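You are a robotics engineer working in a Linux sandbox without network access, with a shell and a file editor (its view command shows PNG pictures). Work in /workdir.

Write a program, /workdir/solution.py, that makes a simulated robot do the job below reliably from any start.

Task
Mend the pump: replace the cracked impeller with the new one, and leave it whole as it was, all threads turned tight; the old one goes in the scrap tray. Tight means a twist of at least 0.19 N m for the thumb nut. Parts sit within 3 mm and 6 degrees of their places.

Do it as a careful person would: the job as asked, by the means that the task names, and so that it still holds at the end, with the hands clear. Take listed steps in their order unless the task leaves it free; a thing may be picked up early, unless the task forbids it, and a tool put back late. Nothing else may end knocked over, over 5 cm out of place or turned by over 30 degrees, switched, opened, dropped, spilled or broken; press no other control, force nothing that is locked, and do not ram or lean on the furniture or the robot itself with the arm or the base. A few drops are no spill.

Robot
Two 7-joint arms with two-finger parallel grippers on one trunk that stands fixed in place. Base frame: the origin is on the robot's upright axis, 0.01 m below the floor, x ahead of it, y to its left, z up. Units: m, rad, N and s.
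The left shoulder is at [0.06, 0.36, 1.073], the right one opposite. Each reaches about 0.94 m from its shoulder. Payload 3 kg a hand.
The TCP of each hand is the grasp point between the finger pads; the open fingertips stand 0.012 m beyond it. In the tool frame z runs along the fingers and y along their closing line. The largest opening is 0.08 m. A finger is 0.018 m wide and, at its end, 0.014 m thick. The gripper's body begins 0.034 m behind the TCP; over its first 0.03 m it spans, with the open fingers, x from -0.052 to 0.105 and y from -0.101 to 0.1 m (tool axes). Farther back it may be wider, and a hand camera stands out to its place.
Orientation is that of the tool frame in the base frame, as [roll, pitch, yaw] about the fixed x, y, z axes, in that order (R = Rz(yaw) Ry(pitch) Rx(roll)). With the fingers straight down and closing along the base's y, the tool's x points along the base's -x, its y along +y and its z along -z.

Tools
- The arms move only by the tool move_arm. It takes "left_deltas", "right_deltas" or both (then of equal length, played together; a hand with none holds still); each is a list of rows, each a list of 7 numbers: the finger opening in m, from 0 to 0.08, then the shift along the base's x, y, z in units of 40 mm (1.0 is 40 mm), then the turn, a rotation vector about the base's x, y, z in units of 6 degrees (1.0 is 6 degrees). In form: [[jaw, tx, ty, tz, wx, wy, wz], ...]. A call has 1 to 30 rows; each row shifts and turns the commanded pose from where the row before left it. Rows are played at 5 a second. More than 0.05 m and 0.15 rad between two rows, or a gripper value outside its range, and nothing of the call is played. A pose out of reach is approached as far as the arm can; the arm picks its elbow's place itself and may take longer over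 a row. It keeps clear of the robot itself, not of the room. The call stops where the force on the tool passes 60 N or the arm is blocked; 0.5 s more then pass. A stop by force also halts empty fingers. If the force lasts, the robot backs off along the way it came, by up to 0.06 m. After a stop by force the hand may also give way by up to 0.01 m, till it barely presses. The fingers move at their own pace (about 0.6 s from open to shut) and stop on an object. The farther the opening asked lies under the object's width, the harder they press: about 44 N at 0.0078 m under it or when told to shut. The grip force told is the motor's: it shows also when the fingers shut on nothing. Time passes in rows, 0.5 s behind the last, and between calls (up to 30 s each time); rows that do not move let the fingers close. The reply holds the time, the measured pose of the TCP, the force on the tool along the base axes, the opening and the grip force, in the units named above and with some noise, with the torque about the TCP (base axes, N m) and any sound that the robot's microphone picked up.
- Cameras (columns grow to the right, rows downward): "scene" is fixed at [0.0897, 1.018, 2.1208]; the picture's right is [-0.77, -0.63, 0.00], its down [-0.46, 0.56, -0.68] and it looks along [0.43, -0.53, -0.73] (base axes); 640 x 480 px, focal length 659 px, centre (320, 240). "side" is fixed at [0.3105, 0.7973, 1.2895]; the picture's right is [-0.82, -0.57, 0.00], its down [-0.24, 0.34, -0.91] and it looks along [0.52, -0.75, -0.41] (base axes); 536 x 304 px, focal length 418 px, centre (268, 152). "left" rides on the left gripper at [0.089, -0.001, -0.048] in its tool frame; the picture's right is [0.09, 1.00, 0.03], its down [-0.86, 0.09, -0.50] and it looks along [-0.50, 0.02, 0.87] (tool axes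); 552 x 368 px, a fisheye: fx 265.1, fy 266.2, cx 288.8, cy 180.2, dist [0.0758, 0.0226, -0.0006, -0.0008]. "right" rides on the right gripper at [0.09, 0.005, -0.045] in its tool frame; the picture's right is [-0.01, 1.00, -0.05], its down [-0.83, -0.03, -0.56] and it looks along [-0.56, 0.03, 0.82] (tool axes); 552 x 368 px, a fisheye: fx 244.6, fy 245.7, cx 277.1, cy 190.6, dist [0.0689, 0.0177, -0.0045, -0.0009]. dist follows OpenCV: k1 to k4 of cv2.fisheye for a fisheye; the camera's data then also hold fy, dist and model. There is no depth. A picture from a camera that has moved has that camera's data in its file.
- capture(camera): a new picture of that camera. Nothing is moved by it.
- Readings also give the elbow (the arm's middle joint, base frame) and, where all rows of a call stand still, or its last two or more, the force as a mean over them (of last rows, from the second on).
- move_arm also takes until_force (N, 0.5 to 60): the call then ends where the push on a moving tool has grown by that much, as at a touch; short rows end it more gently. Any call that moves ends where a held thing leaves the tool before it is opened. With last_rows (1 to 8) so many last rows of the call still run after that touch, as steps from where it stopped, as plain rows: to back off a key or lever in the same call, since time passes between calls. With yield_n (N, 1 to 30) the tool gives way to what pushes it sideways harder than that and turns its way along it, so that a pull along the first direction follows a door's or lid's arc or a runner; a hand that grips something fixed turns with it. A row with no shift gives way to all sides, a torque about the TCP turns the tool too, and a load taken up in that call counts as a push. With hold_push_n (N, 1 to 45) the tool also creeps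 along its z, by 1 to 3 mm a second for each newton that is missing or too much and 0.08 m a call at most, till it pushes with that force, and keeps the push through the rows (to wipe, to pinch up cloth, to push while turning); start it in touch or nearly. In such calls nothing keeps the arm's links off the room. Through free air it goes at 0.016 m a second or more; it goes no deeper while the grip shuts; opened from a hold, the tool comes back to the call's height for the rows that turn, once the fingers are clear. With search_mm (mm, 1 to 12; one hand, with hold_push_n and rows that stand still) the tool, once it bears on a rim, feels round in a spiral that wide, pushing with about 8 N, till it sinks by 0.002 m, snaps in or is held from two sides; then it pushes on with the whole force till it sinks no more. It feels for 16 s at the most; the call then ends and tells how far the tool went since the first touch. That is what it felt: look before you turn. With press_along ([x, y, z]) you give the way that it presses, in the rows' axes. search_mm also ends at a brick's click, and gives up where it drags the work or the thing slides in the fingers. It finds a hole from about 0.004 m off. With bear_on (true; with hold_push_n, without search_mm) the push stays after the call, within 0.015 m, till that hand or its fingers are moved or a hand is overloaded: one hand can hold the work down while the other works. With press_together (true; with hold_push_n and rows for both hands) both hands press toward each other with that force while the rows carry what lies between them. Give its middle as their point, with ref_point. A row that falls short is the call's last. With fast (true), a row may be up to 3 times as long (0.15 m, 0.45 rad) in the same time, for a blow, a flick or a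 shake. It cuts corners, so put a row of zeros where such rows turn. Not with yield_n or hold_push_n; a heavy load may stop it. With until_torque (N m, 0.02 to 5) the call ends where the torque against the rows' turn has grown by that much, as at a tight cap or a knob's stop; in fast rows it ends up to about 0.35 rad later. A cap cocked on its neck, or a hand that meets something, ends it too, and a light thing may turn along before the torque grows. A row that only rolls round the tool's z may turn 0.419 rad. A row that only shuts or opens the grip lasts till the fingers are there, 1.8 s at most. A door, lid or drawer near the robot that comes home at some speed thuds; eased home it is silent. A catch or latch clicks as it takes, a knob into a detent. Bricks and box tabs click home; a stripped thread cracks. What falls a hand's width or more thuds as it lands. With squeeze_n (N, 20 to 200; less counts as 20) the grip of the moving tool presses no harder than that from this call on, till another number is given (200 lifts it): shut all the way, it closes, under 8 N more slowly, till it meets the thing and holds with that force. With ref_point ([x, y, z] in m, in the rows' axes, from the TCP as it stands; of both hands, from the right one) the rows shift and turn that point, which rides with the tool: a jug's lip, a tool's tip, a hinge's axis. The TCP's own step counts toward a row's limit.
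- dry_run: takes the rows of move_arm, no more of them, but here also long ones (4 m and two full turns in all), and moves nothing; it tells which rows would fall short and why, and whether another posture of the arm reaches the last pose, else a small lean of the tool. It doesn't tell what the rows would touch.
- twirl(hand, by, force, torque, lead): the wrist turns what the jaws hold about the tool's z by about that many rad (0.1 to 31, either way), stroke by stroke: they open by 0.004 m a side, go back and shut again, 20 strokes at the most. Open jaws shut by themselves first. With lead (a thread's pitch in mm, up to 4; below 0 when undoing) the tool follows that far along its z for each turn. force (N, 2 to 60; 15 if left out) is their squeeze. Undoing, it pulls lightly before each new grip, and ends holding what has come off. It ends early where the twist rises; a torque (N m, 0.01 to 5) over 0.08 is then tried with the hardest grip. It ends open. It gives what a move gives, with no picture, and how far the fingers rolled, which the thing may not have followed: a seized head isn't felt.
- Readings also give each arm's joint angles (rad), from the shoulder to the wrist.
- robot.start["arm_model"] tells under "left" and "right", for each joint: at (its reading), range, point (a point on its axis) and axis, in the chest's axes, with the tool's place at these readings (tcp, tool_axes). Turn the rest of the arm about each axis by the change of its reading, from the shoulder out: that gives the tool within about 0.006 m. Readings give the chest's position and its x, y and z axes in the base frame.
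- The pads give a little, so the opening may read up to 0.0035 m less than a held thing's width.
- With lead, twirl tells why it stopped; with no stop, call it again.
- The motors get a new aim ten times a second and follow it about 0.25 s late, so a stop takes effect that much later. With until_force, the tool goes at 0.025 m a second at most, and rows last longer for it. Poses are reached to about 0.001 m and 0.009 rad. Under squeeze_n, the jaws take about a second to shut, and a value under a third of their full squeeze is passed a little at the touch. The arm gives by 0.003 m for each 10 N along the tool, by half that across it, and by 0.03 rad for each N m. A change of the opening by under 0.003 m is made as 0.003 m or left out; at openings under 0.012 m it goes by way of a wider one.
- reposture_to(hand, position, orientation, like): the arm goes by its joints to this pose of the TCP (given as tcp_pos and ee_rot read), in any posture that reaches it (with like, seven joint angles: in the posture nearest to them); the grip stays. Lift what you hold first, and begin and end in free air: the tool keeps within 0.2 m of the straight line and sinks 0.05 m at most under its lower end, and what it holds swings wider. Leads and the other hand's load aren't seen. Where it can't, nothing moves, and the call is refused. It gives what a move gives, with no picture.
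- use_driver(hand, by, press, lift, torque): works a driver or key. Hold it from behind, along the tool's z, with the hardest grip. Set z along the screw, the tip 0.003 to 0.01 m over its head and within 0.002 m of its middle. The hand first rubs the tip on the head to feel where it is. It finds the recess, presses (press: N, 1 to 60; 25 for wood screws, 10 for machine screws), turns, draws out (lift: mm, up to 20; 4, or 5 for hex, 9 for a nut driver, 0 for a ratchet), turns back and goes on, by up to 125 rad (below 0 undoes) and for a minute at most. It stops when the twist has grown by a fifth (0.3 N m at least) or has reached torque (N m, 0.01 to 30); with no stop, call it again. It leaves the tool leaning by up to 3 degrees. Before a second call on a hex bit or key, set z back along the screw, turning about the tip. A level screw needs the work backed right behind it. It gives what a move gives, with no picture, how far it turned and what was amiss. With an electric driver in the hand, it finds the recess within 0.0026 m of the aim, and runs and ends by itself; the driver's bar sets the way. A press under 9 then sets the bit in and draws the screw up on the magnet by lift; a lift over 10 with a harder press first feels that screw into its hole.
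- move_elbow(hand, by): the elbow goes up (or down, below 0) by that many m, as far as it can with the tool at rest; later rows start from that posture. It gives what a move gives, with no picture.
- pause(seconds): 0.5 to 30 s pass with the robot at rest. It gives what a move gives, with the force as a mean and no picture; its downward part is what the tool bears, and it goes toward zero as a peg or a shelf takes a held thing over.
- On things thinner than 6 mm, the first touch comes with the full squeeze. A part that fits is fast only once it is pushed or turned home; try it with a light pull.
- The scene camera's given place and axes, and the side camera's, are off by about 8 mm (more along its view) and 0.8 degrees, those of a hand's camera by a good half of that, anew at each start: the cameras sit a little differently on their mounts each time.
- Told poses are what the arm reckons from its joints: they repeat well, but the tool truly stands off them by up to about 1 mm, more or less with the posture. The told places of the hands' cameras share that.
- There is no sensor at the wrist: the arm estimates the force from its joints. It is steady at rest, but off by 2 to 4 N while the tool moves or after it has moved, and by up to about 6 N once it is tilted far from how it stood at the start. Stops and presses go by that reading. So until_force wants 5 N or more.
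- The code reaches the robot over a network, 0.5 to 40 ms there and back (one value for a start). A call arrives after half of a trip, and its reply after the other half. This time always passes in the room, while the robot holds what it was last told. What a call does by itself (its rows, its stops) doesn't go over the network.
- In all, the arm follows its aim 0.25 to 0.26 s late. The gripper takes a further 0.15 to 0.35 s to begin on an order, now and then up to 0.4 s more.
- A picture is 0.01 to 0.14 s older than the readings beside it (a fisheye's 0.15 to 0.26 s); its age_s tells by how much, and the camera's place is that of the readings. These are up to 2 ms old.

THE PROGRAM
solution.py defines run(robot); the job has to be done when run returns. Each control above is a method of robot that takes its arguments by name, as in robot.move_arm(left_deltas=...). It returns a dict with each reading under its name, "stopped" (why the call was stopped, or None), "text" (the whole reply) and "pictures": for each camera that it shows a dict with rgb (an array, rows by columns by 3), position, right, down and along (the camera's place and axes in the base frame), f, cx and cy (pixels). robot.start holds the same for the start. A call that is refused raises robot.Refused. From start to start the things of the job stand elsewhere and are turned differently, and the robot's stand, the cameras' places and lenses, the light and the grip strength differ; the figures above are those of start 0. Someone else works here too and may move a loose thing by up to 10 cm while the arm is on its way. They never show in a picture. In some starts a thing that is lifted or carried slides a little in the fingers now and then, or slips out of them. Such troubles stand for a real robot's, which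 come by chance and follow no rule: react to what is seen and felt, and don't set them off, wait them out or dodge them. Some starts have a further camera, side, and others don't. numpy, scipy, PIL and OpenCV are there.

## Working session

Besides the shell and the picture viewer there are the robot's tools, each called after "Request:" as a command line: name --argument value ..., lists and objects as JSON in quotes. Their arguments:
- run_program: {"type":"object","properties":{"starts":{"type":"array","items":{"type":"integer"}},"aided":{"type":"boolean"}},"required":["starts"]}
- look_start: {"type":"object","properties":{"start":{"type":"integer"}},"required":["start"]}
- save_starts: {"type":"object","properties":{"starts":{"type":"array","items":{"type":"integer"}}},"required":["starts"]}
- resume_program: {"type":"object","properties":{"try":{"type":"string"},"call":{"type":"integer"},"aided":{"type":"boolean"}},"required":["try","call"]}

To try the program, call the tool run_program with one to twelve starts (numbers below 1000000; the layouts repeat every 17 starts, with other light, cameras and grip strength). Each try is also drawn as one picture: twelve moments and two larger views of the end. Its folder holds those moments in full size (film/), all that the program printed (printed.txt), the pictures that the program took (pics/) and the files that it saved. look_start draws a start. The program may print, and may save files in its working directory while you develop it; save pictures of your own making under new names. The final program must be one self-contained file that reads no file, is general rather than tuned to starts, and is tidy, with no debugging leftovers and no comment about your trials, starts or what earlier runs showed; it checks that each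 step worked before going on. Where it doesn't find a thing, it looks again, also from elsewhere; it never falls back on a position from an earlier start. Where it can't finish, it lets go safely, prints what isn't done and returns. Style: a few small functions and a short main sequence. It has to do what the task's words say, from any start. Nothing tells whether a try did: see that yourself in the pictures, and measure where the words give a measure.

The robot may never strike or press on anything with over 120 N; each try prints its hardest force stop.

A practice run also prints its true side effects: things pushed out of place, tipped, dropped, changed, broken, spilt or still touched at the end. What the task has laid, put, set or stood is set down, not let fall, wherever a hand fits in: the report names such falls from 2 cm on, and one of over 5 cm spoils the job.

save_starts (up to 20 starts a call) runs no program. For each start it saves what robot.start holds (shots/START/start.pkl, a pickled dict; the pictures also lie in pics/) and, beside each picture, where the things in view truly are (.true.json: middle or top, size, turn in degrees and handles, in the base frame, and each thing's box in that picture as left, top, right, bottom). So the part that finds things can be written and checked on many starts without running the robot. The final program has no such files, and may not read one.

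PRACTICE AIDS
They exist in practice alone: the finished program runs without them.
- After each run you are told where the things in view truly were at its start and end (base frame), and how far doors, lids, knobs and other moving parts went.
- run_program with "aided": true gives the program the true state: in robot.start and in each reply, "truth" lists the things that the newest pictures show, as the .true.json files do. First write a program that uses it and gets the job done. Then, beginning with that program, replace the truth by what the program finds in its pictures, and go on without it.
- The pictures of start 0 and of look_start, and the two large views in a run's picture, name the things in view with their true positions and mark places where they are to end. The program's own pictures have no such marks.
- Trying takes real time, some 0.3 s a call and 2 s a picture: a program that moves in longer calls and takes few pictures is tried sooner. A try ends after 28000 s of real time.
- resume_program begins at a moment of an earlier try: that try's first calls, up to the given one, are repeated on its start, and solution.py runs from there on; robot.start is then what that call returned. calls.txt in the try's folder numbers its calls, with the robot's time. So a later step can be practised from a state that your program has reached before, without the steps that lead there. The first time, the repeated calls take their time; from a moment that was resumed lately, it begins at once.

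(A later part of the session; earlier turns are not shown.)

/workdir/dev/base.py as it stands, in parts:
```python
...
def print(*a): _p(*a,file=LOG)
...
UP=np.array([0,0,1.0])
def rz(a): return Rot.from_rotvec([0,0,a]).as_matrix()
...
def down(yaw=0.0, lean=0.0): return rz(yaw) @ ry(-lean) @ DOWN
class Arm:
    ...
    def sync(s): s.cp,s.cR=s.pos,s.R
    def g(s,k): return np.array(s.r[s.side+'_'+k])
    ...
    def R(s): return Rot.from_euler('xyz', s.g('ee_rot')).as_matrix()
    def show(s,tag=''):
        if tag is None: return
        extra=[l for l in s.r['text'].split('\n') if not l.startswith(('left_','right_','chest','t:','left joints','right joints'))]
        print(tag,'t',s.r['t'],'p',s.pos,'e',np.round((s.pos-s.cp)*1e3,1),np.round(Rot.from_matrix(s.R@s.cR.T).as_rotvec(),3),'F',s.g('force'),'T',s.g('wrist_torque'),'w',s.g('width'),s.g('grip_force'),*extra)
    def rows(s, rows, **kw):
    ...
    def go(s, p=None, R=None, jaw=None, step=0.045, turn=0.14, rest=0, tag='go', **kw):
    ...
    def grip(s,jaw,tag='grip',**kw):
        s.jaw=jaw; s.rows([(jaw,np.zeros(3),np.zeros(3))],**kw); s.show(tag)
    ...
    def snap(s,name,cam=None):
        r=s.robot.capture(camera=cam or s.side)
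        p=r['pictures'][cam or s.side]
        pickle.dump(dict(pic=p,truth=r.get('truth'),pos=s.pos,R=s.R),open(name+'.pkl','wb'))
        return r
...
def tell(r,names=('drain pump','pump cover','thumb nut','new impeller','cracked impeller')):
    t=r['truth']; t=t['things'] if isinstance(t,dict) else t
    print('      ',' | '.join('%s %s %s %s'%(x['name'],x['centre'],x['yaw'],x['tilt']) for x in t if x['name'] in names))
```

```bash
cd /workdir; r=$(ls -d runs/* | tail -1); echo $r; sed 's/stopped in row.*the force on the tool changed.*/STOP/; s/ e \[[^]]*\] \[[^]]*\]//' $r/log.txt | cut -c1-170 | grep -v "^go"
```

```text
runs/008_start1
imp [0, 0] dz? t 269.0 p [0.6999 0.2687 0.8912] F [ 0.9  0.6 -0.8] T [-0.22  0.14  0.21] w 0.0163 47.7 STOP
    rel [ 0.  -0.3  0.2]
       drain pump [0.704, 0.272, 0.847] -51.0 0 | cracked impeller [0.7, 0.269, 0.875] -51.0 0
imp [1, 0] dz? t 273.8 p [0.7003 0.2697 0.9052] F [-0.8  0.9 -1.6] T [-0.32 -0.16  0.03] w 0.0163 48.0 STOP
    rel [ 1.   0.2 14.2]
       drain pump [0.704, 0.272, 0.847] -51.0 0 | cracked impeller [0.7, 0.269, 0.889] -51.0 0
imp [0, 1] dz? t 280.2 p [0.6994 0.2691 0.8912] F [-0.7  0.6 -0.4] T [-0.16  0.11  0.21] w 0.0163 47.9 STOP
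    rel [-0.1  0.3  0.2]
       drain pump [0.704, 0.272, 0.847] -51.0 0 | cracked impeller [0.699, 0.269, 0.875] -51.0 0
imp [-1.5, 0] dz? t 287.9 p [0.6989 0.2681 0.906 ] F [ 2.3  1.  -2.2] T [-0.21  0.05  0.18] w 0.0163 48.1 STOP
    rel [-1.1 -0.1 15. ]
       drain pump [0.704, 0.272, 0.847] -51.0 0 | cracked impeller [0.698, 0.268, 0.89] -51.0 0
imp [0, -1.5] dz? t 298.8 p [0.7008 0.267  0.9061] F [ 0.6  1.4 -0.3] T [-0.21  0.    0.16] w 0.0163 48.0 STOP
    rel [-0.3 -2.2 15.1]
       drain pump [0.704, 0.272, 0.847] -51.0 0 | cracked impeller [0.7, 0.267, 0.89] -51.0 0
imp [0, 2.2] dz? t 303.6 p [0.6988 0.2707 0.9061] F [-0.6  1.6 -0.8] T [-0.4   0.14  0.18] w 0.0163 47.7 STOP
    rel [ 0.4  2.  15.1]
       drain pump [0.704, 0.272, 0.847] -51.0 0 | cracked impeller [0.698, 0.271, 0.89] -51.0 0
imp [2.2, 0] dz? t 308.4 p [0.7011 0.2702 0.9061] F [-0.2  1.9 -0.2] T [-0.25  0.04  0.19] w 0.0163 48.0 STOP
    rel [ 1.9  0.1 15.1]
       drain pump [0.704, 0.272, 0.847] -51.0 0 | cracked impeller [0.701, 0.27, 0.89] -51.0 0
imp [0, -3] dz? t 316.9 p [0.7018 0.267  0.9063] F [-0.9  0.6 -1.1] T [-0.18 -0.1   0.07] w 0.0163 47.5 STOP
    rel [ 0.4 -2.8 15.3]
       drain pump [0.704, 0.272, 0.847] -51.0 0 | cracked impeller [0.701, 0.267, 0.89] -51.0 0
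imp [-3, 0] dz? t 323.9 p [0.6983 0.2675 0.9061] F [-0.8  0.  -0.5] T [-0.06 -0.12  0.17] w 0.0163 47.8 STOP
    rel [-2.  -0.2 15.1]
       drain pump [0.704, 0.272, 0.847] -51.0 0 | cracked impeller [0.698, 0.267, 0.89] -51.0 0
imp final t 331.7 p [0.7    0.2689 0.8911] F [ 0.5 -1.1 -0.7] T [0.03 0.2  0.05] w 0.0163 47.8 STOP
grip t 332.8 p [0.6999 0.2689 0.8911] F [ 0.5 -1.2 -0.7] T [0.01 0.22 0.05] w 0.0354 0.1
       drain pump [0.704, 0.272, 0.847] -51.0 0 | new impeller [0.649, 0.066, 0.816] 11.0 0 | pump cover [0.6, 0.44, 0.817] 0.0 0 | thumb nut [0.559, 0.269, 0.806] 148.0 
grip t 339.2 p [0.5993 0.4396 0.8276] F [ 0.1  0.  -2.1] T [-0.09  0.08  0.14] w 0.0384 48.1
cover [0, 0] 0 t 349.1 p [0.7001 0.2693 0.9069] F [-1.6  1.2 -2. ] T [-0.29 -0.12  0.13] w 0.0384 48.3 STOP
    rel [-0.1  0.6 -0.1]
       drain pump [0.704, 0.272, 0.847] -51.0 0 | pump cover [0.701, 0.268, 0.896] -51.0 0
cover [1, 0] 0 t 355.8 p [0.6994 0.2684 0.9069] F [ 1.4  2.  -1. ] T [-0.11  0.3   0.15] w 0.0384 48.3 STOP
    rel [ 0.2 -0.5 -0.1]
       drain pump [0.704, 0.272, 0.847] -51.0 0 | pump cover [0.7, 0.268, 0.896] -51.0 0
cover [0, 1] 0 t 365.1 p [0.7001 0.2693 0.9068] F [ 0.8  0.9 -0.1] T [-0.23  0.05  0.25] w 0.0384 48.0 STOP
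    rel [-0.1  0.6 -0.2]
       drain pump [0.704, 0.272, 0.847] -51.0 0 | pump cover [0.701, 0.268, 0.896] -51.0 0
cover [-1.7, 0] 0 t 372.4 p [0.699  0.2707 0.907 ] F [-0.2  0.6 -0.8] T [-0.06 -0.07  0.16] w 0.0384 48.1 STOP
    rel [-1.8  0.6  0. ]
       drain pump [0.704, 0.272, 0.847] -51.0 0 | pump cover [0.7, 0.27, 0.897] -51.0 0
cover [0, -1.7] 0 t 383.3 p [0.6995 0.2685 0.9069] F [-0.3 -0.3 -2. ] T [-0.04 -0.02  0.14] w 0.0384 48.1 STOP
    rel [ 0.2 -0.4 -0.1]
       drain pump [0.704, 0.272, 0.847] -51.0 0 | pump cover [0.7, 0.268, 0.896] -51.0 0
cover [0, 2.5] 0 t 389.4 p [0.7028 0.2704 0.9257] F [ 0.6  1.6 -1.2] T [-0.22  0.04  0.17] w 0.0384 47.9 STOP
    rel [ 0.8  3.4 18.7]
       drain pump [0.704, 0.272, 0.847] -51.0 0 | pump cover [0.703, 0.269, 0.915] -51.0 1
cover [2.5, 0] 0 t 395.7 p [0.7011 0.2672 0.9256] F [ 0.2 -1.5 -1.1] T [0.1  0.12 0.1 ] w 0.0384 47.9 STOP
    rel [ 2.2  0.  18.6]
       drain pump [0.704, 0.272, 0.847] -51.0 0 | pump cover [0.702, 0.266, 0.915] -51.0 0
cover [0, 0] 0.03 t 404.7 p [0.7005 0.2692 0.9257] F [-0.3  1.5  1. ] T [-0.31 -0.08  0.18] w 0.0384 47.8 STOP
    rel [ 0.3  0.8 18.7]
       drain pump [0.704, 0.272, 0.847] -51.0 0 | pump cover [0.701, 0.268, 0.915] -49.0 0
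cover [0, 0] 0 t 411.4 p [0.6999 0.2687 0.9068] F [-1.6  0.5 -2.1] T [-0.12 -0.22  0.  ] w 0.0384 47.6 STOP
    rel [ 0.3  0.  -0.2]
       drain pump [0.704, 0.272, 0.847] -51.0 0 | pump cover [0.7, 0.268, 0.897] -51.0 0
cover final t 417.8 p [0.7001 0.2689 0.9066] F [-0.5 -1.3 -1.6] T [ 0.11 -0.12  0.08] w 0.0384 47.9 STOP
grip t 418.9 p [0.6992 0.2685 0.9064] F [-0.2  0.4 -1.1] T [-0.09 -0.05 -0.01] w 0.0604 0.1
       drain pump [0.704, 0.272, 0.847] -51.0 0 | new impeller [0.649, 0.066, 0.816] 11.0 0 | pump cover [0.701, 0.268, 0.896] -51.0 0 | thumb nut [0.559, 0.269, 0.806] 1
grip t 426.4 p [0.5594 0.2689 0.8144] F [-0.3  2.1 -1.9] T [-0.22  0.01  0.18] w 0.0249 26.4
nut [0, 0] t 436.5 p [0.6669 0.3098 0.9058] F [-0.3 -0.7 -0.8] T [-0.1  -0.05  0.11] w 0.0248 26.1 STOP
    rel [-0.1 -0.2  0.3]
       drain pump [0.703, 0.272, 0.847] -51.0 0 | thumb nut [0.667, 0.31, 0.897] 143.0 0 | thumb nut [0.56, 0.319, 0.806] 146.0 0
up t 437.5 p [0.6665 0.3101 0.9059] F [-0.6 -0.7 -1.4] T [-0.08  0.07  0.22] w 0.0248 26.2 STOP
nut [1, 0] t 441.0 p [0.6681 0.3097 0.9128] F [-0.3  0.2 -1.8] T [-0.14  0.02  0.13] w 0.0248 25.7 STOP
    rel [ 1.1 -0.2  7.3]
       drain pump [0.703, 0.273, 0.847] -51.0 0 | thumb nut [0.668, 0.31, 0.904] 143.0 1 | thumb nut [0.56, 0.319, 0.806] 146.0 0
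up t 442.1 p [0.6681 0.3096 0.9264] F [-0.9  1.3 -2.3] T [-0.14 -0.04  0.02] w 0.0248 25.9
nut [0, 1] t 444.8 p [0.6668 0.3104 0.9122] F [-2.   0.2 -2.7] T [-0.19 -0.23 -0.07] w 0.0248 26.4 STOP
    rel [-0.2  0.4  6.7]
       drain pump [0.703, 0.273, 0.847] -51.0 0 | thumb nut [0.666, 0.311, 0.904] 143.0 1 | thumb nut [0.56, 0.319, 0.806] 146.0 0
up t 445.9 p [0.6666 0.3113 0.926 ] F [-1.7  1.7 -3.5] T [-0.33 -0.23 -0.09] w 0.0248 26.2
nut [-1.5, 0] t 453.4 p [0.666  0.31   0.9056] F [-1.1  0.6 -2.2] T [-0.18 -0.14  0.25] w 0.0248 26.2 STOP
    rel [-1.  -0.1  0.1]
       drain pump [0.703, 0.273, 0.847] -51.0 0 | thumb nut [0.666, 0.31, 0.897] 142.0 0 | thumb nut [0.56, 0.319, 0.806] 146.0 0
up t 454.4 p [0.666  0.3099 0.9058] F [-2.   1.8 -2.4] T [-0.28 -0.11  0.14] w 0.0248 25.9 STOP
nut [0, -1.5] t 461.4 p [0.6673 0.3082 0.9128] F [-1.4  0.6 -2.9] T [-0.19 -0.11  0.15] w 0.0248 26.0 STOP
    rel [ 0.4 -1.8  7.3]
       drain pump [0.702, 0.273, 0.847] -51.0 0 | thumb nut [0.667, 0.308, 0.904] 142.0 0 | thumb nut [0.56, 0.319, 0.806] 146.0 0
up t 462.5 p [0.6672 0.3087 0.9265] F [-1.1  0.9 -1.6] T [-0.11 -0.11  0.11] w 0.0248 26.2
nut [0, 2.2] t 469.5 p [0.6672 0.3116 0.9127] F [-0.5  0.1 -0.9] T [-0.12 -0.1   0.  ] w 0.0248 26.2 STOP
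    rel [0.1 1.6 7.2]
       drain pump [0.702, 0.273, 0.847] -51.0 0 | thumb nut [0.667, 0.312, 0.904] 142.0 0 | thumb nut [0.56, 0.319, 0.806] 146.0 0
up t 470.6 p [0.6669 0.3117 0.927 ] F [ 0.   0.8 -0.9] T [-0.22  0.11  0.05] w 0.0248 26.0
nut [2.2, 0] t 473.9 p [0.6688 0.3098 0.9127] F [-0.6  0.7 -1.2] T [0.02 0.05 0.2 ] w 0.0248 26.3 STOP
    rel [ 1.8 -0.1  7.2]
       drain pump [0.702, 0.273, 0.847] -51.0 0 | thumb nut [0.668, 0.31, 0.904] 142.0 0 | thumb nut [0.56, 0.319, 0.806] 146.0 0
up t 475.1 p [0.6691 0.3099 0.9265] F [ 0.   1.1 -3.1] T [-0.16  0.    0.13] w 0.0248 26.7
nut [0, -3] t 482.0 p [0.6666 0.3065 0.9128] F [ 0.8  0.4 -0.5] T [-0.14  0.05  0.14] w 0.0248 25.8 STOP
    rel [-0.2 -3.5  7.3]
       drain pump [0.702, 0.273, 0.847] -51.0 0 | thumb nut [0.666, 0.307, 0.904] 142.0 0 | thumb nut [0.56, 0.319, 0.806] 146.0 0
up t 483.2 p [0.6664 0.3064 0.9264] F [-0.5  0.4 -2.3] T [-0.09  0.05  0.06] w 0.0248 26.0
nut [0, 0] t 485.8 p [0.6666 0.31   0.9116] F [-0.6 -0.3 -1. ] T [-0.04  0.09  0.31] w 0.0248 26.3 STOP
    rel [-0.4 -0.   6.1]
       drain pump [0.702, 0.273, 0.847] -51.0 0 | thumb nut [0.666, 0.31, 0.903] 142.0 1 | thumb nut [0.56, 0.319, 0.806] 146.0 0
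up t 487.0 p [0.6668 0.3101 0.9255] F [ 0.2 -0.1 -3. ] T [-0.16  0.03  0.  ] w 0.0248 26.0
nut final t 489.6 p [0.6667 0.31   0.9123] F [-0.5 -0.5 -2. ] T [-0.07 -0.09  0.31] w 0.0248 26.0 STOP
first t 491.1 p [0.6672 0.3098 0.9128] F [ 1.2 -1.   0.7] T [-0.2   0.12  0.09] w 0.0248 26.2
strokes 4 t 501.3 p [0.6654 0.309  0.9115] F [-5.3 -1.1 -0.3] T [-0.18  0.13  0.18] w 0.0241 27.1
       drain pump [0.703, 0.273, 0.847] -51.0 0 | thumb nut [0.665, 0.311, 0.896] 123.0 0 | thumb nut [0.56, 0.319, 0.806] 146.0 0
strokes 7 t 512.3 p [0.6654 0.3087 0.9105] F [-6.4 -3.2  1.1] T [-0.09 -0.06  0.18] w 0.0244 27.2
       drain pump [0.703, 0.273, 0.847] -51.0 0 | thumb nut [0.665, 0.31, 0.896] -161.0 0 | thumb nut [0.56, 0.319, 0.806] 146.0 0
strokes 10 t 523.0 p [0.6654 0.3092 0.9097] F [-2.  -2.  -0.4] T [-0.19 -0.02  0.16] w 0.024 27.5
       drain pump [0.702, 0.273, 0.847] -51.0 0 | thumb nut [0.665, 0.31, 0.895] -84.0 0 | thumb nut [0.561, 0.319, 0.806] 146.0 0
strokes 13 t 534.0 p [0.6654 0.3087 0.9093] F [-7.6 -2.   3.5] T [-0.09 -0.08  0.13] w 0.0244 27.3
       drain pump [0.703, 0.273, 0.847] -51.0 0 | thumb nut [0.665, 0.31, 0.894] -8.0 0 | thumb nut [0.561, 0.319, 0.806] 146.0 0
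strokes 16 t 544.8 p [0.6655 0.3087 0.908 ] F [-1.6 -1.1  0.2] T [-0.24  0.05  0.2 ] w 0.024 27.5
       drain pump [0.703, 0.273, 0.847] -51.0 0 | thumb nut [0.666, 0.31, 0.893] 68.0 0 | thumb nut [0.561, 0.319, 0.806] 146.0 0
strokes 19 t 556.0 p [0.6656 0.3093 0.9073] F [-2.8 -2.1  1. ] T [-0.21 -0.03  0.04] w 0.0244 26.4
       drain pump [0.703, 0.273, 0.847] -51.0 0 | thumb nut [0.666, 0.31, 0.893] 144.0 0 | thumb nut [0.561, 0.319, 0.806] 146.0 0
```

```bash
cd /workdir
tail -2 runs/008_start1/calls.txt; cat dev/base.py - > solution.py <<'EOF'
Z=np.zeros(3)
def settle(a,p,R=None,tol=0.00035):
    a.go(p,R,tag=None)
    for k in range(6):
        e=np.array(p)-a.pos
        if np.linalg.norm(e[:2])<tol: break
        a.go(a.cp+0.7*e,tag=None)
def run(robot):
    a=Arm(robot,'left')
    yaw=np.radians(39); mid=yaw-np.pi/2; h=0.82; op=0.033
    a.grip(op); a.go(a.cp+[0,0,0.05])
    a.go([0.5603,0.3188,a.cp[2]],down(0),jaw=0.036); a.go([0.5603,0.3188,0.84]); settle(a,[0.5603,0.3188,0.8148]); a.grip(0,squeeze_n=200)
    a.go([0.5603,0.3188,0.95]); n=np.array([0.7314,0.2288,0.9055]); a.go([*n[:2],0.95],down(mid+h))
    for off in ([1.5,0],[0,1.5],[-2.2,0],[0,-2.2],[1,1]):
        p=n+rz(mid+h)@np.array([*off,0])/1000
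        settle(a,p+[0,0,0.014],down(mid+h))
        a.go(a.cp-[0,0,0.022],step=0.002,until_force=6,tag='nut %s'%off)
        print('    rel',np.round(rz(-mid-h)@(a.pos-n)*1e3,1))
        a.rows([(0,Z,Z)]*3,hold_push_n=8,search_mm=3); a.sync(); a.show('search')
        print('    rel',np.round(rz(-mid-h)@(a.pos-n)*1e3,1))
        tell(a.snap('nut_%g_%g'%tuple(off)),('thumb nut','drain pump'))
        if off!=[1,1]:
            a.go(None,down(mid+h+0.1),tag=None)
            a.go(a.cp+[0,0,0.014],step=0.003,until_force=16,tag='up')
    turn=[(0,Z,Z)]+[(0,-UP*0.41/6283,-UP*0.41)]*4
    back=[(op,Z,Z)]+[(op,Z,UP*0.41)]*4
    a.rows(turn,squeeze_n=30); a.show('first')
    for k in range(8):
        a.grip(op,tag=None); a.go(None,down(mid+h),turn=0.4,tag=None); a.grip(0,tag=None)
        a.go(a.cp-[0,0,0.00026],down(mid-h),turn=[0.41,0.2][k%2],until_torque=[0.15,0.15,0.25,0.25][k%4],tag='ut %d'%k)
    a.grip(op); a.go(a.cp+[0,0,0.05]); n=np.array([0.666,0.3098,0.9005]); a.go([*n[:2],a.cp[2]],down(mid+h)); settle(a,n+[0,0,0.02]); settle(a,n)
    big=0
    for k in range(13):
        a.grip(op,tag=None); a.go(None,down(mid+h),turn=0.4,tag=None); a.grip(0,squeeze_n=30 if big<12 else 200)
        T=[];E=[]
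        for j in range(16):
            a.rows([(0,-UP*0.1/6283,-UP*0.1)]); T.append(a.g('wrist_torque')[2]); E.append(Rot.from_matrix(a.R@a.cR.T).as_rotvec()[2])
            if 'sound' in a.r['text'] or 'crack' in a.r['text'] or a.r['stopped']: a.show('!!')
            big+=T[-1]>0.4
        print(k,'T',np.array(T),'\n   E',np.round(E,3)); tell(a.snap('on%d'%k),('thumb nut','drain pump'))
        if big>34: break
EOF
```

```text
327 556.0 s move_arm
328 556.0 s capture
```

Request:
resume_program --try "008_start1" --call 327 --aided true

```text
start 1: the program ran to its end; ended at 889 s after 349 calls; force stops 0; side effects: dp nut0 is still touched; picture: runs/009_start1/film.png
truly, at the start (base frame, m): drain pump middle [0.704, 0.273, 0.847], turned -51.0 degrees; new impeller middle [0.649, 0.066, 0.816], turned 11.0 degrees; pump cover middle [0.7, 0.269, 0.896], turned -51.0 degrees; thumb nut middle [0.667, 0.31, 0.891], turned -51.0 degrees; thumb nut middle [0.732, 0.228, 0.891], turned -51.0 degrees; scrap tray top [0.748, 0.051, 0.802], turned -86.0 degrees; scrap tray middle [0.748, 0.051, 0.811], turned -86.0 degrees; blue work board middle [0.676, 0.241, 0.794], turned -80.0 degrees
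truly, at the end (base frame, m): drain pump middle [0.703, 0.273, 0.847], turned -50.0 degrees; new impeller middle [0.65, 0.067, 0.816], turned 11.0 degrees; pump cover middle [0.699, 0.269, 0.896], turned -51.0 degrees; thumb nut middle [0.665, 0.31, 0.891], turned -74.0 degrees; thumb nut middle [0.732, 0.23, 0.895], turned -14.0 degrees; cracked impeller middle [0.699, 0.27, 0.875], turned -59.0 degrees; scrap tray top [0.749, 0.052, 0.802], turned -86.0 degrees; blue work board middle [0.677, 0.242, 0.794], turned -80.0 degrees; drain pump leaflet middle [0.927, 0.389, 0.922], turned -81.0 degrees; scrap tray middle [0.749, 0.052, 0.811], turned -86.0 degrees; orange t-shirt middle [0.684, 0.736, 0.824], its own corners (two of the hem, then the upper outer ends) [[0.705, 0.66, 0.794], [0.682, 0.729, 0.794], [0.769, 0.805, 0.794], [0.62, 0.666, 0.794]], the middle of its top edge [0.688, 0.823, 0.798], 21% lying open; wash basin middle [0.693, 0.735, 0.817], turned 12.0 degrees
```

```bash
cd /workdir; r=$(ls -d runs/* | tail -1); echo $r; sed 's/stopped in row.*the force on the tool changed.*/STOP/; s/ e \[[^]]*\] \[[^]]*\]//' $r/log.txt | cut -c1-270 | grep -v "^go"
```

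```text
runs/009_start1
grip t 556.7 p [0.6668 0.3105 0.9017] F [-0.2  1.4 -1. ] T [-0.25 -0.05  0.08] w 0.0327 0.0
grip t 564.5 p [0.5604 0.3187 0.8142] F [-0.7  0.9 -1.1] T [-0.13 -0.06  0.12] w 0.0246 48.4
nut [1.5, 0] t 572.4 p [0.7335 0.2282 0.9121] F [-1.5  0.6 -1.2] T [-0.25 -0.24  0.26] w 0.0244 47.4 STOP
    rel [ 2.1 -0.5  6.6]
search t 576.3 p [0.7311 0.2289 0.9049] F [ 0.   0.1 -0.9] T [-0.15 -0.08  0.11] w 0.0243 47.8 the left tool went since the first touch: [-0.0022, 0.0007, -0.0072] stopped in row 3 (left hand): it sank and bears again, or is held from two sides; the commanded pose is no
    rel [-0.3  0.1 -0.6]
       drain pump [0.703, 0.273, 0.847] -51.0 0 | thumb nut [0.666, 0.31, 0.893] 147.0 0 | thumb nut [0.732, 0.229, 0.897] 136.0 0
up t 578.6 p [0.7313 0.2289 0.9189] F [ 2.2  0.  -1.8] T [-0.04  0.19  0.13] w 0.0241 48.4
nut [0, 1.5] t 581.3 p [0.7314 0.2305 0.912 ] F [-1.6 -0.3 -1.7] T [-0.02 -0.25  0.31] w 0.0241 47.6 STOP
    rel [-0.1  1.7  6.5]
search t 584.5 p [0.7308 0.2291 0.9051] F [ 0.5 -1.1  0.5] T [-0.02  0.02  0.07] w 0.0241 48.1 the left tool went since the first touch: [-0.0013, -0.0012, -0.0071] stopped in row 3 (left hand): it sank and bears again, or is held from two sides; the commanded pose is n
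    rel [-0.6  0.3 -0.4]
       drain pump [0.703, 0.273, 0.847] -51.0 0 | thumb nut [0.666, 0.311, 0.893] 147.0 0 | thumb nut [0.731, 0.229, 0.897] 132.0 0
up t 586.9 p [0.7311 0.2291 0.9187] F [ 0.   0.1 -2.9] T [0.05 0.03 0.07] w 0.0243 48.6
nut [-2.2, 0] t 591.5 p [0.7297 0.2296 0.9049] F [-0.7  0.6  0.4] T [-0.19 -0.25  0.03] w 0.0241 48.0 STOP
    rel [-1.8  0.7 -0.6]
search t 597.2 p [0.729  0.2293 0.905 ] F [-2.1  1.1 -0.6] T [-0.18 -0.21  0.04] w 0.0241 48.0 the left tool went since the first touch: [-0.0007, -0.0002, 0.0] stopped in row 3 (left hand): it sank and bears again, or is held from two sides; the commanded pose is now t
    rel [-2.4  0.3 -0.5]
       drain pump [0.702, 0.273, 0.847] -51.0 0 | thumb nut [0.665, 0.311, 0.893] 147.0 0 | thumb nut [0.73, 0.229, 0.897] 127.0 0
up t 599.5 p [0.7292 0.2293 0.9188] F [ 0.9  1.7 -3. ] T [-0.29 -0.01  0.05] w 0.0246 47.6
nut [0, -2.2] t 606.6 p [0.7318 0.2266 0.912 ] F [-0.5  0.4 -0.9] T [-0.33 -0.1   0.22] w 0.0246 47.8 STOP
    rel [ 0.6 -2.2  6.5]
search t 612.4 p [0.7289 0.2295 0.9048] F [-1.5  0.   0.5] T [-0.1  -0.12  0.21] w 0.0246 47.9 the left tool went since the first touch: [-0.0026, 0.003, -0.0071] stopped in row 3 (left hand): it sank and bears again, or is held from two sides; the commanded pose is now
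    rel [-2.5  0.5 -0.7]
       drain pump [0.701, 0.274, 0.847] -51.0 0 | thumb nut [0.664, 0.311, 0.893] 147.0 0 | thumb nut [0.73, 0.23, 0.897] 122.0 0
up t 614.7 p [0.729  0.2298 0.9184] F [ 0.6  0.3 -3.2] T [-0.11  0.12  0.02] w 0.0248 47.8
nut [1, 1] t 619.6 p [0.7322 0.2295 0.912 ] F [-0.7  0.1 -2.1] T [-0.13  0.06  0.29] w 0.0248 47.6 STOP
    rel [0.7 0.8 6.5]
search t 623.6 p [0.7296 0.23   0.9047] F [ 0.9 -2.2 -0.5] T [0.12 0.08 0.18] w 0.0248 48.5 the left tool went since the first touch: [-0.003, 0.0007, -0.0071] stopped in row 3 (left hand): it sank and bears again, or is held from two sides; the commanded pose is now th
    rel [-1.9  1.1 -0.8]
       drain pump [0.702, 0.274, 0.847] -51.0 0 | thumb nut [0.665, 0.311, 0.893] 147.0 0 | thumb nut [0.731, 0.23, 0.897] 116.0 0
first t 625.1 p [0.7308 0.2308 0.9045] F [ 4.   2.3 -1.2] T [-0.03  0.16  0.17] w 0.0249 30.1
ut 0 t 631.4 p [0.7307 0.2307 0.9043] F [2.  3.3 0.2] T [-0.34 -0.05  0.15] w 0.0249 28.1
ut 1 t 638.8 p [0.7306 0.2303 0.9042] F [ 4.6 -0.7 -1.5] T [0.06 0.1  0.21] w 0.0246 27.8
ut 2 t 644.2 p [0.7306 0.2306 0.9035] F [ 4.6  1.6 -1. ] T [-0.22  0.01 -0.03] w 0.0244 29.3
ut 3 t 651.3 p [0.7307 0.2308 0.9035] F [ 3.5  1.5 -1.3] T [-0.03 -0.06  0.04] w 0.0244 27.7
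ut 4 t 658.0 p [0.7307 0.2307 0.9032] F [ 0.7 -0.5 -0.1] T [-0.09 -0.13  0.22] w 0.0248 28.0 stopped in row 5 (left hand): the torque grew by the amount asked; the commanded pose is now the measured one
ut 5 t 664.6 p [0.7308 0.2307 0.9029] F [-0.7 -1.7 -1.5] T [ 0.03 -0.06  0.15] w 0.0249 28.2
ut 6 t 670.9 p [0.7308 0.2307 0.9027] F [-1.2  0.1 -1.8] T [-0.21 -0.12  0.24] w 0.0249 28.2
ut 7 t 677.3 p [0.7311 0.2313 0.9031] F [0.7 2.2 0. ] T [ 0.17 -0.21 -0.01] w 0.0248 27.6
grip t 678.2 p [0.7304 0.2303 0.903 ] F [-2.  -1.6  0.1] T [ 0.13 -0.22 -0.01] w 0.0329 0.0
grip t 686.4 p [0.666  0.3106 0.9009] F [-2.9  2.  -1.7] T [-0.05 -0.2   0.11] w 0.0249 28.2
0 T [0.05 0.15 0.05 0.16 0.11 0.18 0.09 0.22 0.14 0.26 0.2  0.15 0.24 0.14 0.16 0.14] 
   E [0.008 0.004 0.008 0.008 0.003 0.009 0.008 0.008 0.005 0.004 0.008 0.009 0.006 0.005 0.009 0.011]
       drain pump [0.702, 0.274, 0.847] -50.0 0 | thumb nut [0.664, 0.311, 0.892] 55.0 0 | thumb nut [0.731, 0.231, 0.895] -14.0 0
grip t 702.5 p [0.666  0.3104 0.9006] F [-0.3 -0.7  0.6] T [0.09 0.1  0.  ] w 0.0249 27.2
1 T [0.16 0.05 0.02 0.09 0.05 0.18 0.01 0.05 0.18 0.17 0.13 0.03 0.03 0.21 0.23 0.18] 
   E [0.008 0.004 0.006 0.01  0.006 0.009 0.005 0.007 0.002 0.008 0.006 0.009 0.006 0.006 0.005 0.009]
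       drain pump [0.702, 0.274, 0.847] -50.0 0 | thumb nut [0.664, 0.311, 0.892] -38.0 0 | thumb nut [0.731, 0.23, 0.895] -13.0 0
grip t 718.8 p [0.6659 0.3099 0.9009] F [ 0.2 -0.3 -1.6] T [ 0.06 -0.03  0.31] w 0.0248 28.0
2 T [ 0.1   0.3   0.22  0.17  0.18  0.11  0.09  0.14  0.12  0.13  0.09  0.01 -0.06  0.14  0.09  0.13] 
   E [0.006 0.009 0.006 0.008 0.007 0.009 0.004 0.008 0.004 0.008 0.001 0.003 0.006 0.003 0.007 0.009]
       drain pump [0.702, 0.274, 0.847] -50.0 0 | thumb nut [0.664, 0.31, 0.892] -130.0 0 | thumb nut [0.731, 0.23, 0.895] -13.0 0
grip t 734.7 p [0.666  0.3099 0.9003] F [-0.6 -0.1 -0.6] T [-0.04  0.03  0.18] w 0.0246 27.5
3 T [ 0.07  0.17  0.22  0.24  0.1   0.2   0.2   0.15  0.01  0.22  0.35  0.22  0.22  0.05  0.17 -0.06] 
   E [0.005 0.011 0.004 0.004 0.003 0.011 0.004 0.005 0.004 0.011 0.005 0.005 0.004 0.011 0.005 0.005]
       drain pump [0.702, 0.274, 0.847] -50.0 0 | thumb nut [0.664, 0.31, 0.892] 137.0 0 | thumb nut [0.731, 0.23, 0.895] -13.0 0
grip t 750.8 p [0.6658 0.3102 0.9002] F [-0.3 -0.4  1.1] T [ 0.02 -0.02  0.08] w 0.0244 27.8
4 T [ 0.13  0.14  0.06 -0.05  0.16  0.07  0.21  0.02  0.11  0.1   0.15  0.14 -0.03  0.04 -0.06  0.29] 
   E [0.003 0.009 0.004 0.01  0.005 0.013 0.006 0.005 0.009 0.006 0.01  0.009 0.004 0.011 0.01  0.009]
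       drain pump [0.702, 0.274, 0.847] -50.0 0 | thumb nut [0.664, 0.311, 0.891] 45.0 0 | thumb nut [0.732, 0.231, 0.895] -13.0 0
grip t 766.6 p [0.6658 0.3098 0.8996] F [0.1 1.3 0.6] T [-0.01  0.01 -0.08] w 0.0244 28.0
5 T [-0.02  0.02  0.21  0.09  0.12  0.15  0.28  0.25  0.07  0.13  0.05  0.06  0.18  0.31  0.33  0.47] 
   E [0.008 0.007 0.009 0.004 0.007 0.011 0.008 0.003 0.007 0.006 0.007 0.005 0.008 0.011 0.014 0.021]
       drain pump [0.702, 0.274, 0.847] -50.0 0 | thumb nut [0.665, 0.311, 0.891] -48.0 0 | thumb nut [0.732, 0.231, 0.895] -13.0 0
grip t 782.2 p [0.6655 0.3102 0.8994] F [-0.8 -1.4  0.2] T [ 0.16 -0.16  0.16] w 0.0243 28.8
6 T [0.38 0.45 0.39 0.29 0.19 0.29 0.34 0.23 0.32 0.32 0.2  0.47 0.5  0.29 0.23 0.2 ] 
   E [0.019 0.014 0.018 0.015 0.007 0.016 0.018 0.014 0.012 0.011 0.012 0.012 0.016 0.013 0.014 0.005]
       drain pump [0.702, 0.274, 0.847] -50.0 0 | thumb nut [0.665, 0.31, 0.891] -54.0 0 | thumb nut [0.732, 0.23, 0.895] -13.0 0
grip t 798.3 p [0.6664 0.3101 0.8995] F [ 2.3  2.2 -0.6] T [-0.31 -0.02  0.08] w 0.0244 27.1
7 T [0.33 0.44 0.27 0.36 0.27 0.22 0.54 0.48 0.29 0.31 0.17 0.29 0.38 0.3  0.28 0.32] 
   E [0.013 0.016 0.016 0.01  0.009 0.011 0.02  0.015 0.014 0.011 0.006 0.016 0.018 0.013 0.01  0.013]
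       drain pump [0.702, 0.274, 0.847] -50.0 0 | thumb nut [0.665, 0.31, 0.891] -56.0 0 | thumb nut [0.732, 0.23, 0.895] -13.0 0
grip t 814.2 p [0.6657 0.3097 0.8987] F [ 0.   2.2 -0.2] T [-0.43 -0.06 -0.02] w 0.0248 28.7
8 T [0.01 0.4  0.35 0.23 0.3  0.06 0.49 0.44 0.29 0.1  0.19 0.38 0.53 0.39 0.33 0.36] 
   E [0.012 0.018 0.017 0.01  0.014 0.01  0.015 0.014 0.016 0.007 0.011 0.011 0.015 0.011 0.014 0.011]
       drain pump [0.703, 0.274, 0.847] -50.0 0 | thumb nut [0.665, 0.31, 0.891] -58.0 0 | thumb nut [0.732, 0.23, 0.895] -13.0 0
grip t 830.1 p [0.6661 0.3099 0.8988] F [-0.9 -0.6 -0.6] T [ 0.01 -0.14  0.19] w 0.0249 27.9
9 T [0.09 0.35 0.43 0.49 0.12 0.07 0.13 0.35 0.2  0.25 0.12 0.24 0.43 0.45 0.36 0.3 ] 
   E [0.008 0.019 0.018 0.011 0.009 0.011 0.013 0.019 0.012 0.011 0.005 0.009 0.018 0.015 0.012 0.005]
       drain pump [0.703, 0.274, 0.847] -50.0 0 | thumb nut [0.665, 0.31, 0.891] -60.0 0 | thumb nut [0.732, 0.23, 0.895] -13.0 0
grip t 845.9 p [0.6659 0.31   0.8981] F [ 0.3 -0.1 -1.8] T [ 0.17 -0.03  0.22] w 0.0246 48.0
10 T [0.32 0.45 0.64 0.53 0.39 0.37 0.28 0.34 0.82 0.54 0.3  0.27 0.29 0.4  0.56 0.51] 
   E [0.012 0.014 0.023 0.02  0.019 0.014 0.013 0.017 0.025 0.02  0.016 0.014 0.009 0.02  0.023 0.018]
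       drain pump [0.703, 0.274, 0.847] -50.0 0 | thumb nut [0.665, 0.31, 0.891] -67.0 0 | thumb nut [0.732, 0.23, 0.895] -14.0 0
grip t 861.4 p [0.6655 0.3099 0.8985] F [ 0.3  0.  -1.4] T [ 0.37 -0.02  0.36] w 0.0248 48.1
11 T [0.41 0.39 0.3  0.8  0.62 0.51 0.21 0.15 0.39 0.49 0.53 0.33 0.18 0.4  0.73 0.65] 
   E [0.019 0.009 0.014 0.022 0.017 0.02  0.015 0.007 0.019 0.02  0.022 0.016 0.011 0.015 0.028 0.018]
       drain pump [0.703, 0.273, 0.847] -50.0 0 | thumb nut [0.665, 0.31, 0.891] -71.0 0 | thumb nut [0.732, 0.23, 0.895] -14.0 0
grip t 877.2 p [0.6653 0.31   0.898 ] F [-0.1  0.5  0.5] T [ 0.13 -0.03  0.03] w 0.0244 47.8
12 T [0.52 0.36 0.24 0.44 0.71 0.56 0.29 0.34 0.3  0.55 0.41 0.49 0.39 0.29 0.63 0.83] 
   E [0.021 0.017 0.01  0.017 0.024 0.023 0.015 0.014 0.012 0.023 0.024 0.014 0.013 0.01  0.019 0.027]
       drain pump [0.703, 0.273, 0.847] -50.0 0 | thumb nut [0.665, 0.31, 0.891] -74.0 0 | thumb nut [0.732, 0.23, 0.895] -14.0 0
```

```bash
cd /workdir
cat > dev/p1_motion.py <<'EOF'
"""Replace a pump's cracked impeller: nuts off, cover off, swap, cover on, nuts tight.

A pose is [x, y, z, tilt about x, tilt about y, yaw]: first the yaw, then the tilt.
A hand with no tilt points straight down; at yaw 0 its camera is on the robot's side.
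"""
from itertools import combinations, product

import cv2
import numpy as np
from scipy.optimize import least_squares
from scipy.spatial.transform import Rotation

UP = np.array([0.0, 0.0, 1.0])
FINGERS_DOWN = np.diag([-1.0, 1.0, -1.0])
FINGERTIP = 0.012
WIDE_OPEN = 0.08
WRIST_BACK, WRIST_ASIDE, ARM_LENGTH = 0.207, 0.088, 0.719


class Trouble(Exception):
    """A step cannot be completed."""


# ---------------------------------------------------------------- poses

def pose_at(point, yaw=0.0, tilt=(0.0, 0.0)):
    return np.array([*point[:3], *tilt[:2], yaw], float)


def raised(pose, height):
    return pose + [0, 0, height, 0, 0, 0]


def heading(yaw):
    return np.array([np.cos(yaw), np.sin(yaw), 0.0])


def wrap(angle, period=2 * np.pi):
    return (angle + period / 2) % period - period / 2


def axes_of(pose):
    """Rotation matrix of a pose, or of a stack of poses."""
    turn = pose[..., 3:6]
    return (Rotation.from_rotvec(turn * [1, 1, 0]) * Rotation.from_rotvec(turn * UP)).as_matrix()


def pose_from(point, axes):
    swing = np.cross(UP, axes[:, 2])
    sine = np.linalg.norm(swing)
    tilt = (swing / sine if sine > 1e-9 else heading(0)) * np.arctan2(sine, axes[2, 2])
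    rest = Rotation.from_rotvec(-tilt).as_matrix() @ axes
    return pose_at(point, np.arctan2(rest[1, 0], rest[0, 0]), tilt)


def compose(outer, inner):
    axes = axes_of(outer)
    return pose_from(outer[:3] + axes @ inner[:3], axes @ axes_of(inner))


def inverse(pose):
    axes = axes_of(pose).T
    return pose_from(-axes @ pose[:3], axes)


def tilt_of(pose):
    return np.hypot(pose[3], pose[4])


def apart(a, b):
    """Level distance between two points or poses."""
    return np.hypot(a[0] - b[0], a[1] - b[1])


# ---------------------------------------------------------------- one arm

class Arm:
    def __init__(self, robot, side):
        self.robot, self.side = robot, side
        model = robot.start["arm_model"][side]
        self.shoulder = np.add(robot.start["chest position"], model["point"][0])
        self.mid_roll = np.mean(model["range"][6]) * np.sign(model["axis"][6][2])
        self.mount = np.zeros(6)
        self.reply = robot.start
        self.aim = self.pose
        self.jaw = WIDE_OPEN

    def read(self, name):
        return np.array(self.reply[f"{self.side}_{name}"])

    @property
    def pose(self):
        axes = Rotation.from_euler("xyz", self.read("ee_rot")).as_matrix() @ FINGERS_DOWN
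        return self.unwound(pose_from(self.read("tcp_pos"), axes))

    def bearing(self, point):
        return np.arctan2(point[1] - self.shoulder[1], point[0] - self.shoulder[0])

    def roll(self, pose):
        """How far the last joint is from the middle of its range."""
        return wrap(pose[5] - self.bearing(pose) - self.mid_roll)

    def unwound(self, pose):
        return pose_at(pose, self.bearing(pose) + self.mid_roll + self.roll(pose), pose[3:5])

    def wrist(self, pose):
        back = axes_of(pose)[:, 2]
        flange = pose[:3] + WRIST_BACK * back
        inward = np.cross(back, np.cross(self.shoulder - flange, back))
        return flange + WRIST_ASIDE * inward / np.linalg.norm(inward)

    def slack(self, pose):
        """Reach that is left at this pose."""
        return ARM_LENGTH - np.linalg.norm(self.wrist(pose) - self.shoulder)

    def play(self, stops, **options):
        """Run through (jaw, pose) stops, a row each. Tells whether it was stopped early."""
        for first in range(0, len(stops), 30):
            rows = []
            for jaw, pose in stops[first:first + 30]:
                shift = np.round(pose[:3], 4) - np.round(self.aim[:3], 4)
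                turn = Rotation.from_matrix(axes_of(pose) @ axes_of(self.aim).T).as_rotvec()
                rows.append([float(v) for v in (jaw, *shift / 0.04, *turn / np.radians(6))])
                self.jaw, self.aim = jaw, pose
            self.reply = self.robot.move_arm(**{f"{self.side}_deltas": rows}, **options)
            if self.reply["stopped"] or "out of reach" in self.reply["text"]:
                self.aim = self.pose
                return True
        return False

    def line(self, start, goal, step, turn=0.13):
        change = goal - start
        rows = max(np.linalg.norm(change[:3]) / step, np.linalg.norm(change[3:]) / turn, 1)
        return [(self.jaw, pose) for pose in np.linspace(start, goal, int(np.ceil(rows)) + 1)[1:]]

    def move(self, *goals, step=0.04, **options):
        corners = [self.aim] + [self.unwound(goal) for goal in goals]
        return self.play([stop for a, b in zip(corners, corners[1:]) for stop in self.line(a, b, step)], **options)

    def rest(self, rows=1, **options):
        return self.play([(self.jaw, self.aim)] * rows, **options)

    def grip(self, jaw, **options):
        self.play([(jaw, self.aim)], **options)
EOF
cat dev/p1_motion.py - > solution.py <<'EOF'
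import pickle
LOG=open('log.txt','w',buffering=1)
def things(r,name):
    t=r['truth']; t=t['things'] if isinstance(t,dict) else t
    return [x for x in t if x['name']==name]
def snap(a,name,cam=None):
    a.rest()
    r=a.robot.capture(camera=cam or a.side)
    pickle.dump(dict(pic=r['pictures'][cam or a.side],truth=r.get('truth'),pose=a.pose,side=a.side,width=float(a.read('width'))),open(name+'.pkl','wb'))
    print(name,a.side,np.round(a.pose,3),np.round(a.pose-a.aim,4),'slack %.3f'%a.slack(a.pose),a.read('joint angles'),a.read('force'),file=LOG)
    return r
def clip(a,p,m=0.015):
    p=p.copy()
    while a.slack(p)<m: p[:3]-=0.003*heading(a.bearing(p))
    return p
def run(robot):
    arms=[Arm(robot,'left'),Arm(robot,'right')]
    for a in sorted(arms,key=lambda a:abs(a.aim[1])):
        a.move(pose_at([0.60,0.24*np.sign(a.shoulder[1]),1.16]))
    for a in arms: r=snap(a,'survey_'+a.side)
    r=snap(a,'survey_scene','scene')
    cov=things(r,'pump cover')[0]; c=np.array([*cov['centre'][:2],cov['foot_top_z'][1]]); n=np.radians(cov['yaw']+90)
    a,b=sorted(arms,key=lambda a:apart(a.shoulder,c))
    park=lambda a:a.move(pose_at([0.42,0.48*np.sign(a.shoulder[1]),1.16]))
    park(b)
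    s=np.sign(a.mid_roll)
    for k,(y,h) in enumerate([(0.2,0.11),(-0.8,0.06),(1.2,0.06),(2.2,0.09)]):
        if a.move(clip(a,pose_at(c+h*UP,n+s*y))): print('STOP',a.reply['text'],file=LOG)
        r=snap(a,'pump%d'%k)
    i=np.array(things(r,'new impeller')[0]['centre']); t=np.array([x for x in things(r,'scrap tray') if 'top' in x][0]['top'])
    for name,p in (('imp',i),('tray',t)):
        h=min(arms,key=lambda a:apart(a.shoulder,p))
        if h is not a:
            a.move(pose_at([*a.aim[:2],1.12],a.aim[5])); park(a); a=h
        s=np.sign(a.mid_roll)
        for k,y in enumerate([0,1.3,-1.0] if name=='imp' else [0]):
            if a.move(clip(a,pose_at([*p[:2],c[2]+0.025],a.bearing(p)+s*y))): print('STOP',a.reply['text'],file=LOG)
            r=snap(a,'%s%d'%(name,k))
            print('   ',things(r,'new impeller'),file=LOG)
EOF
```

```text
(no output)
```

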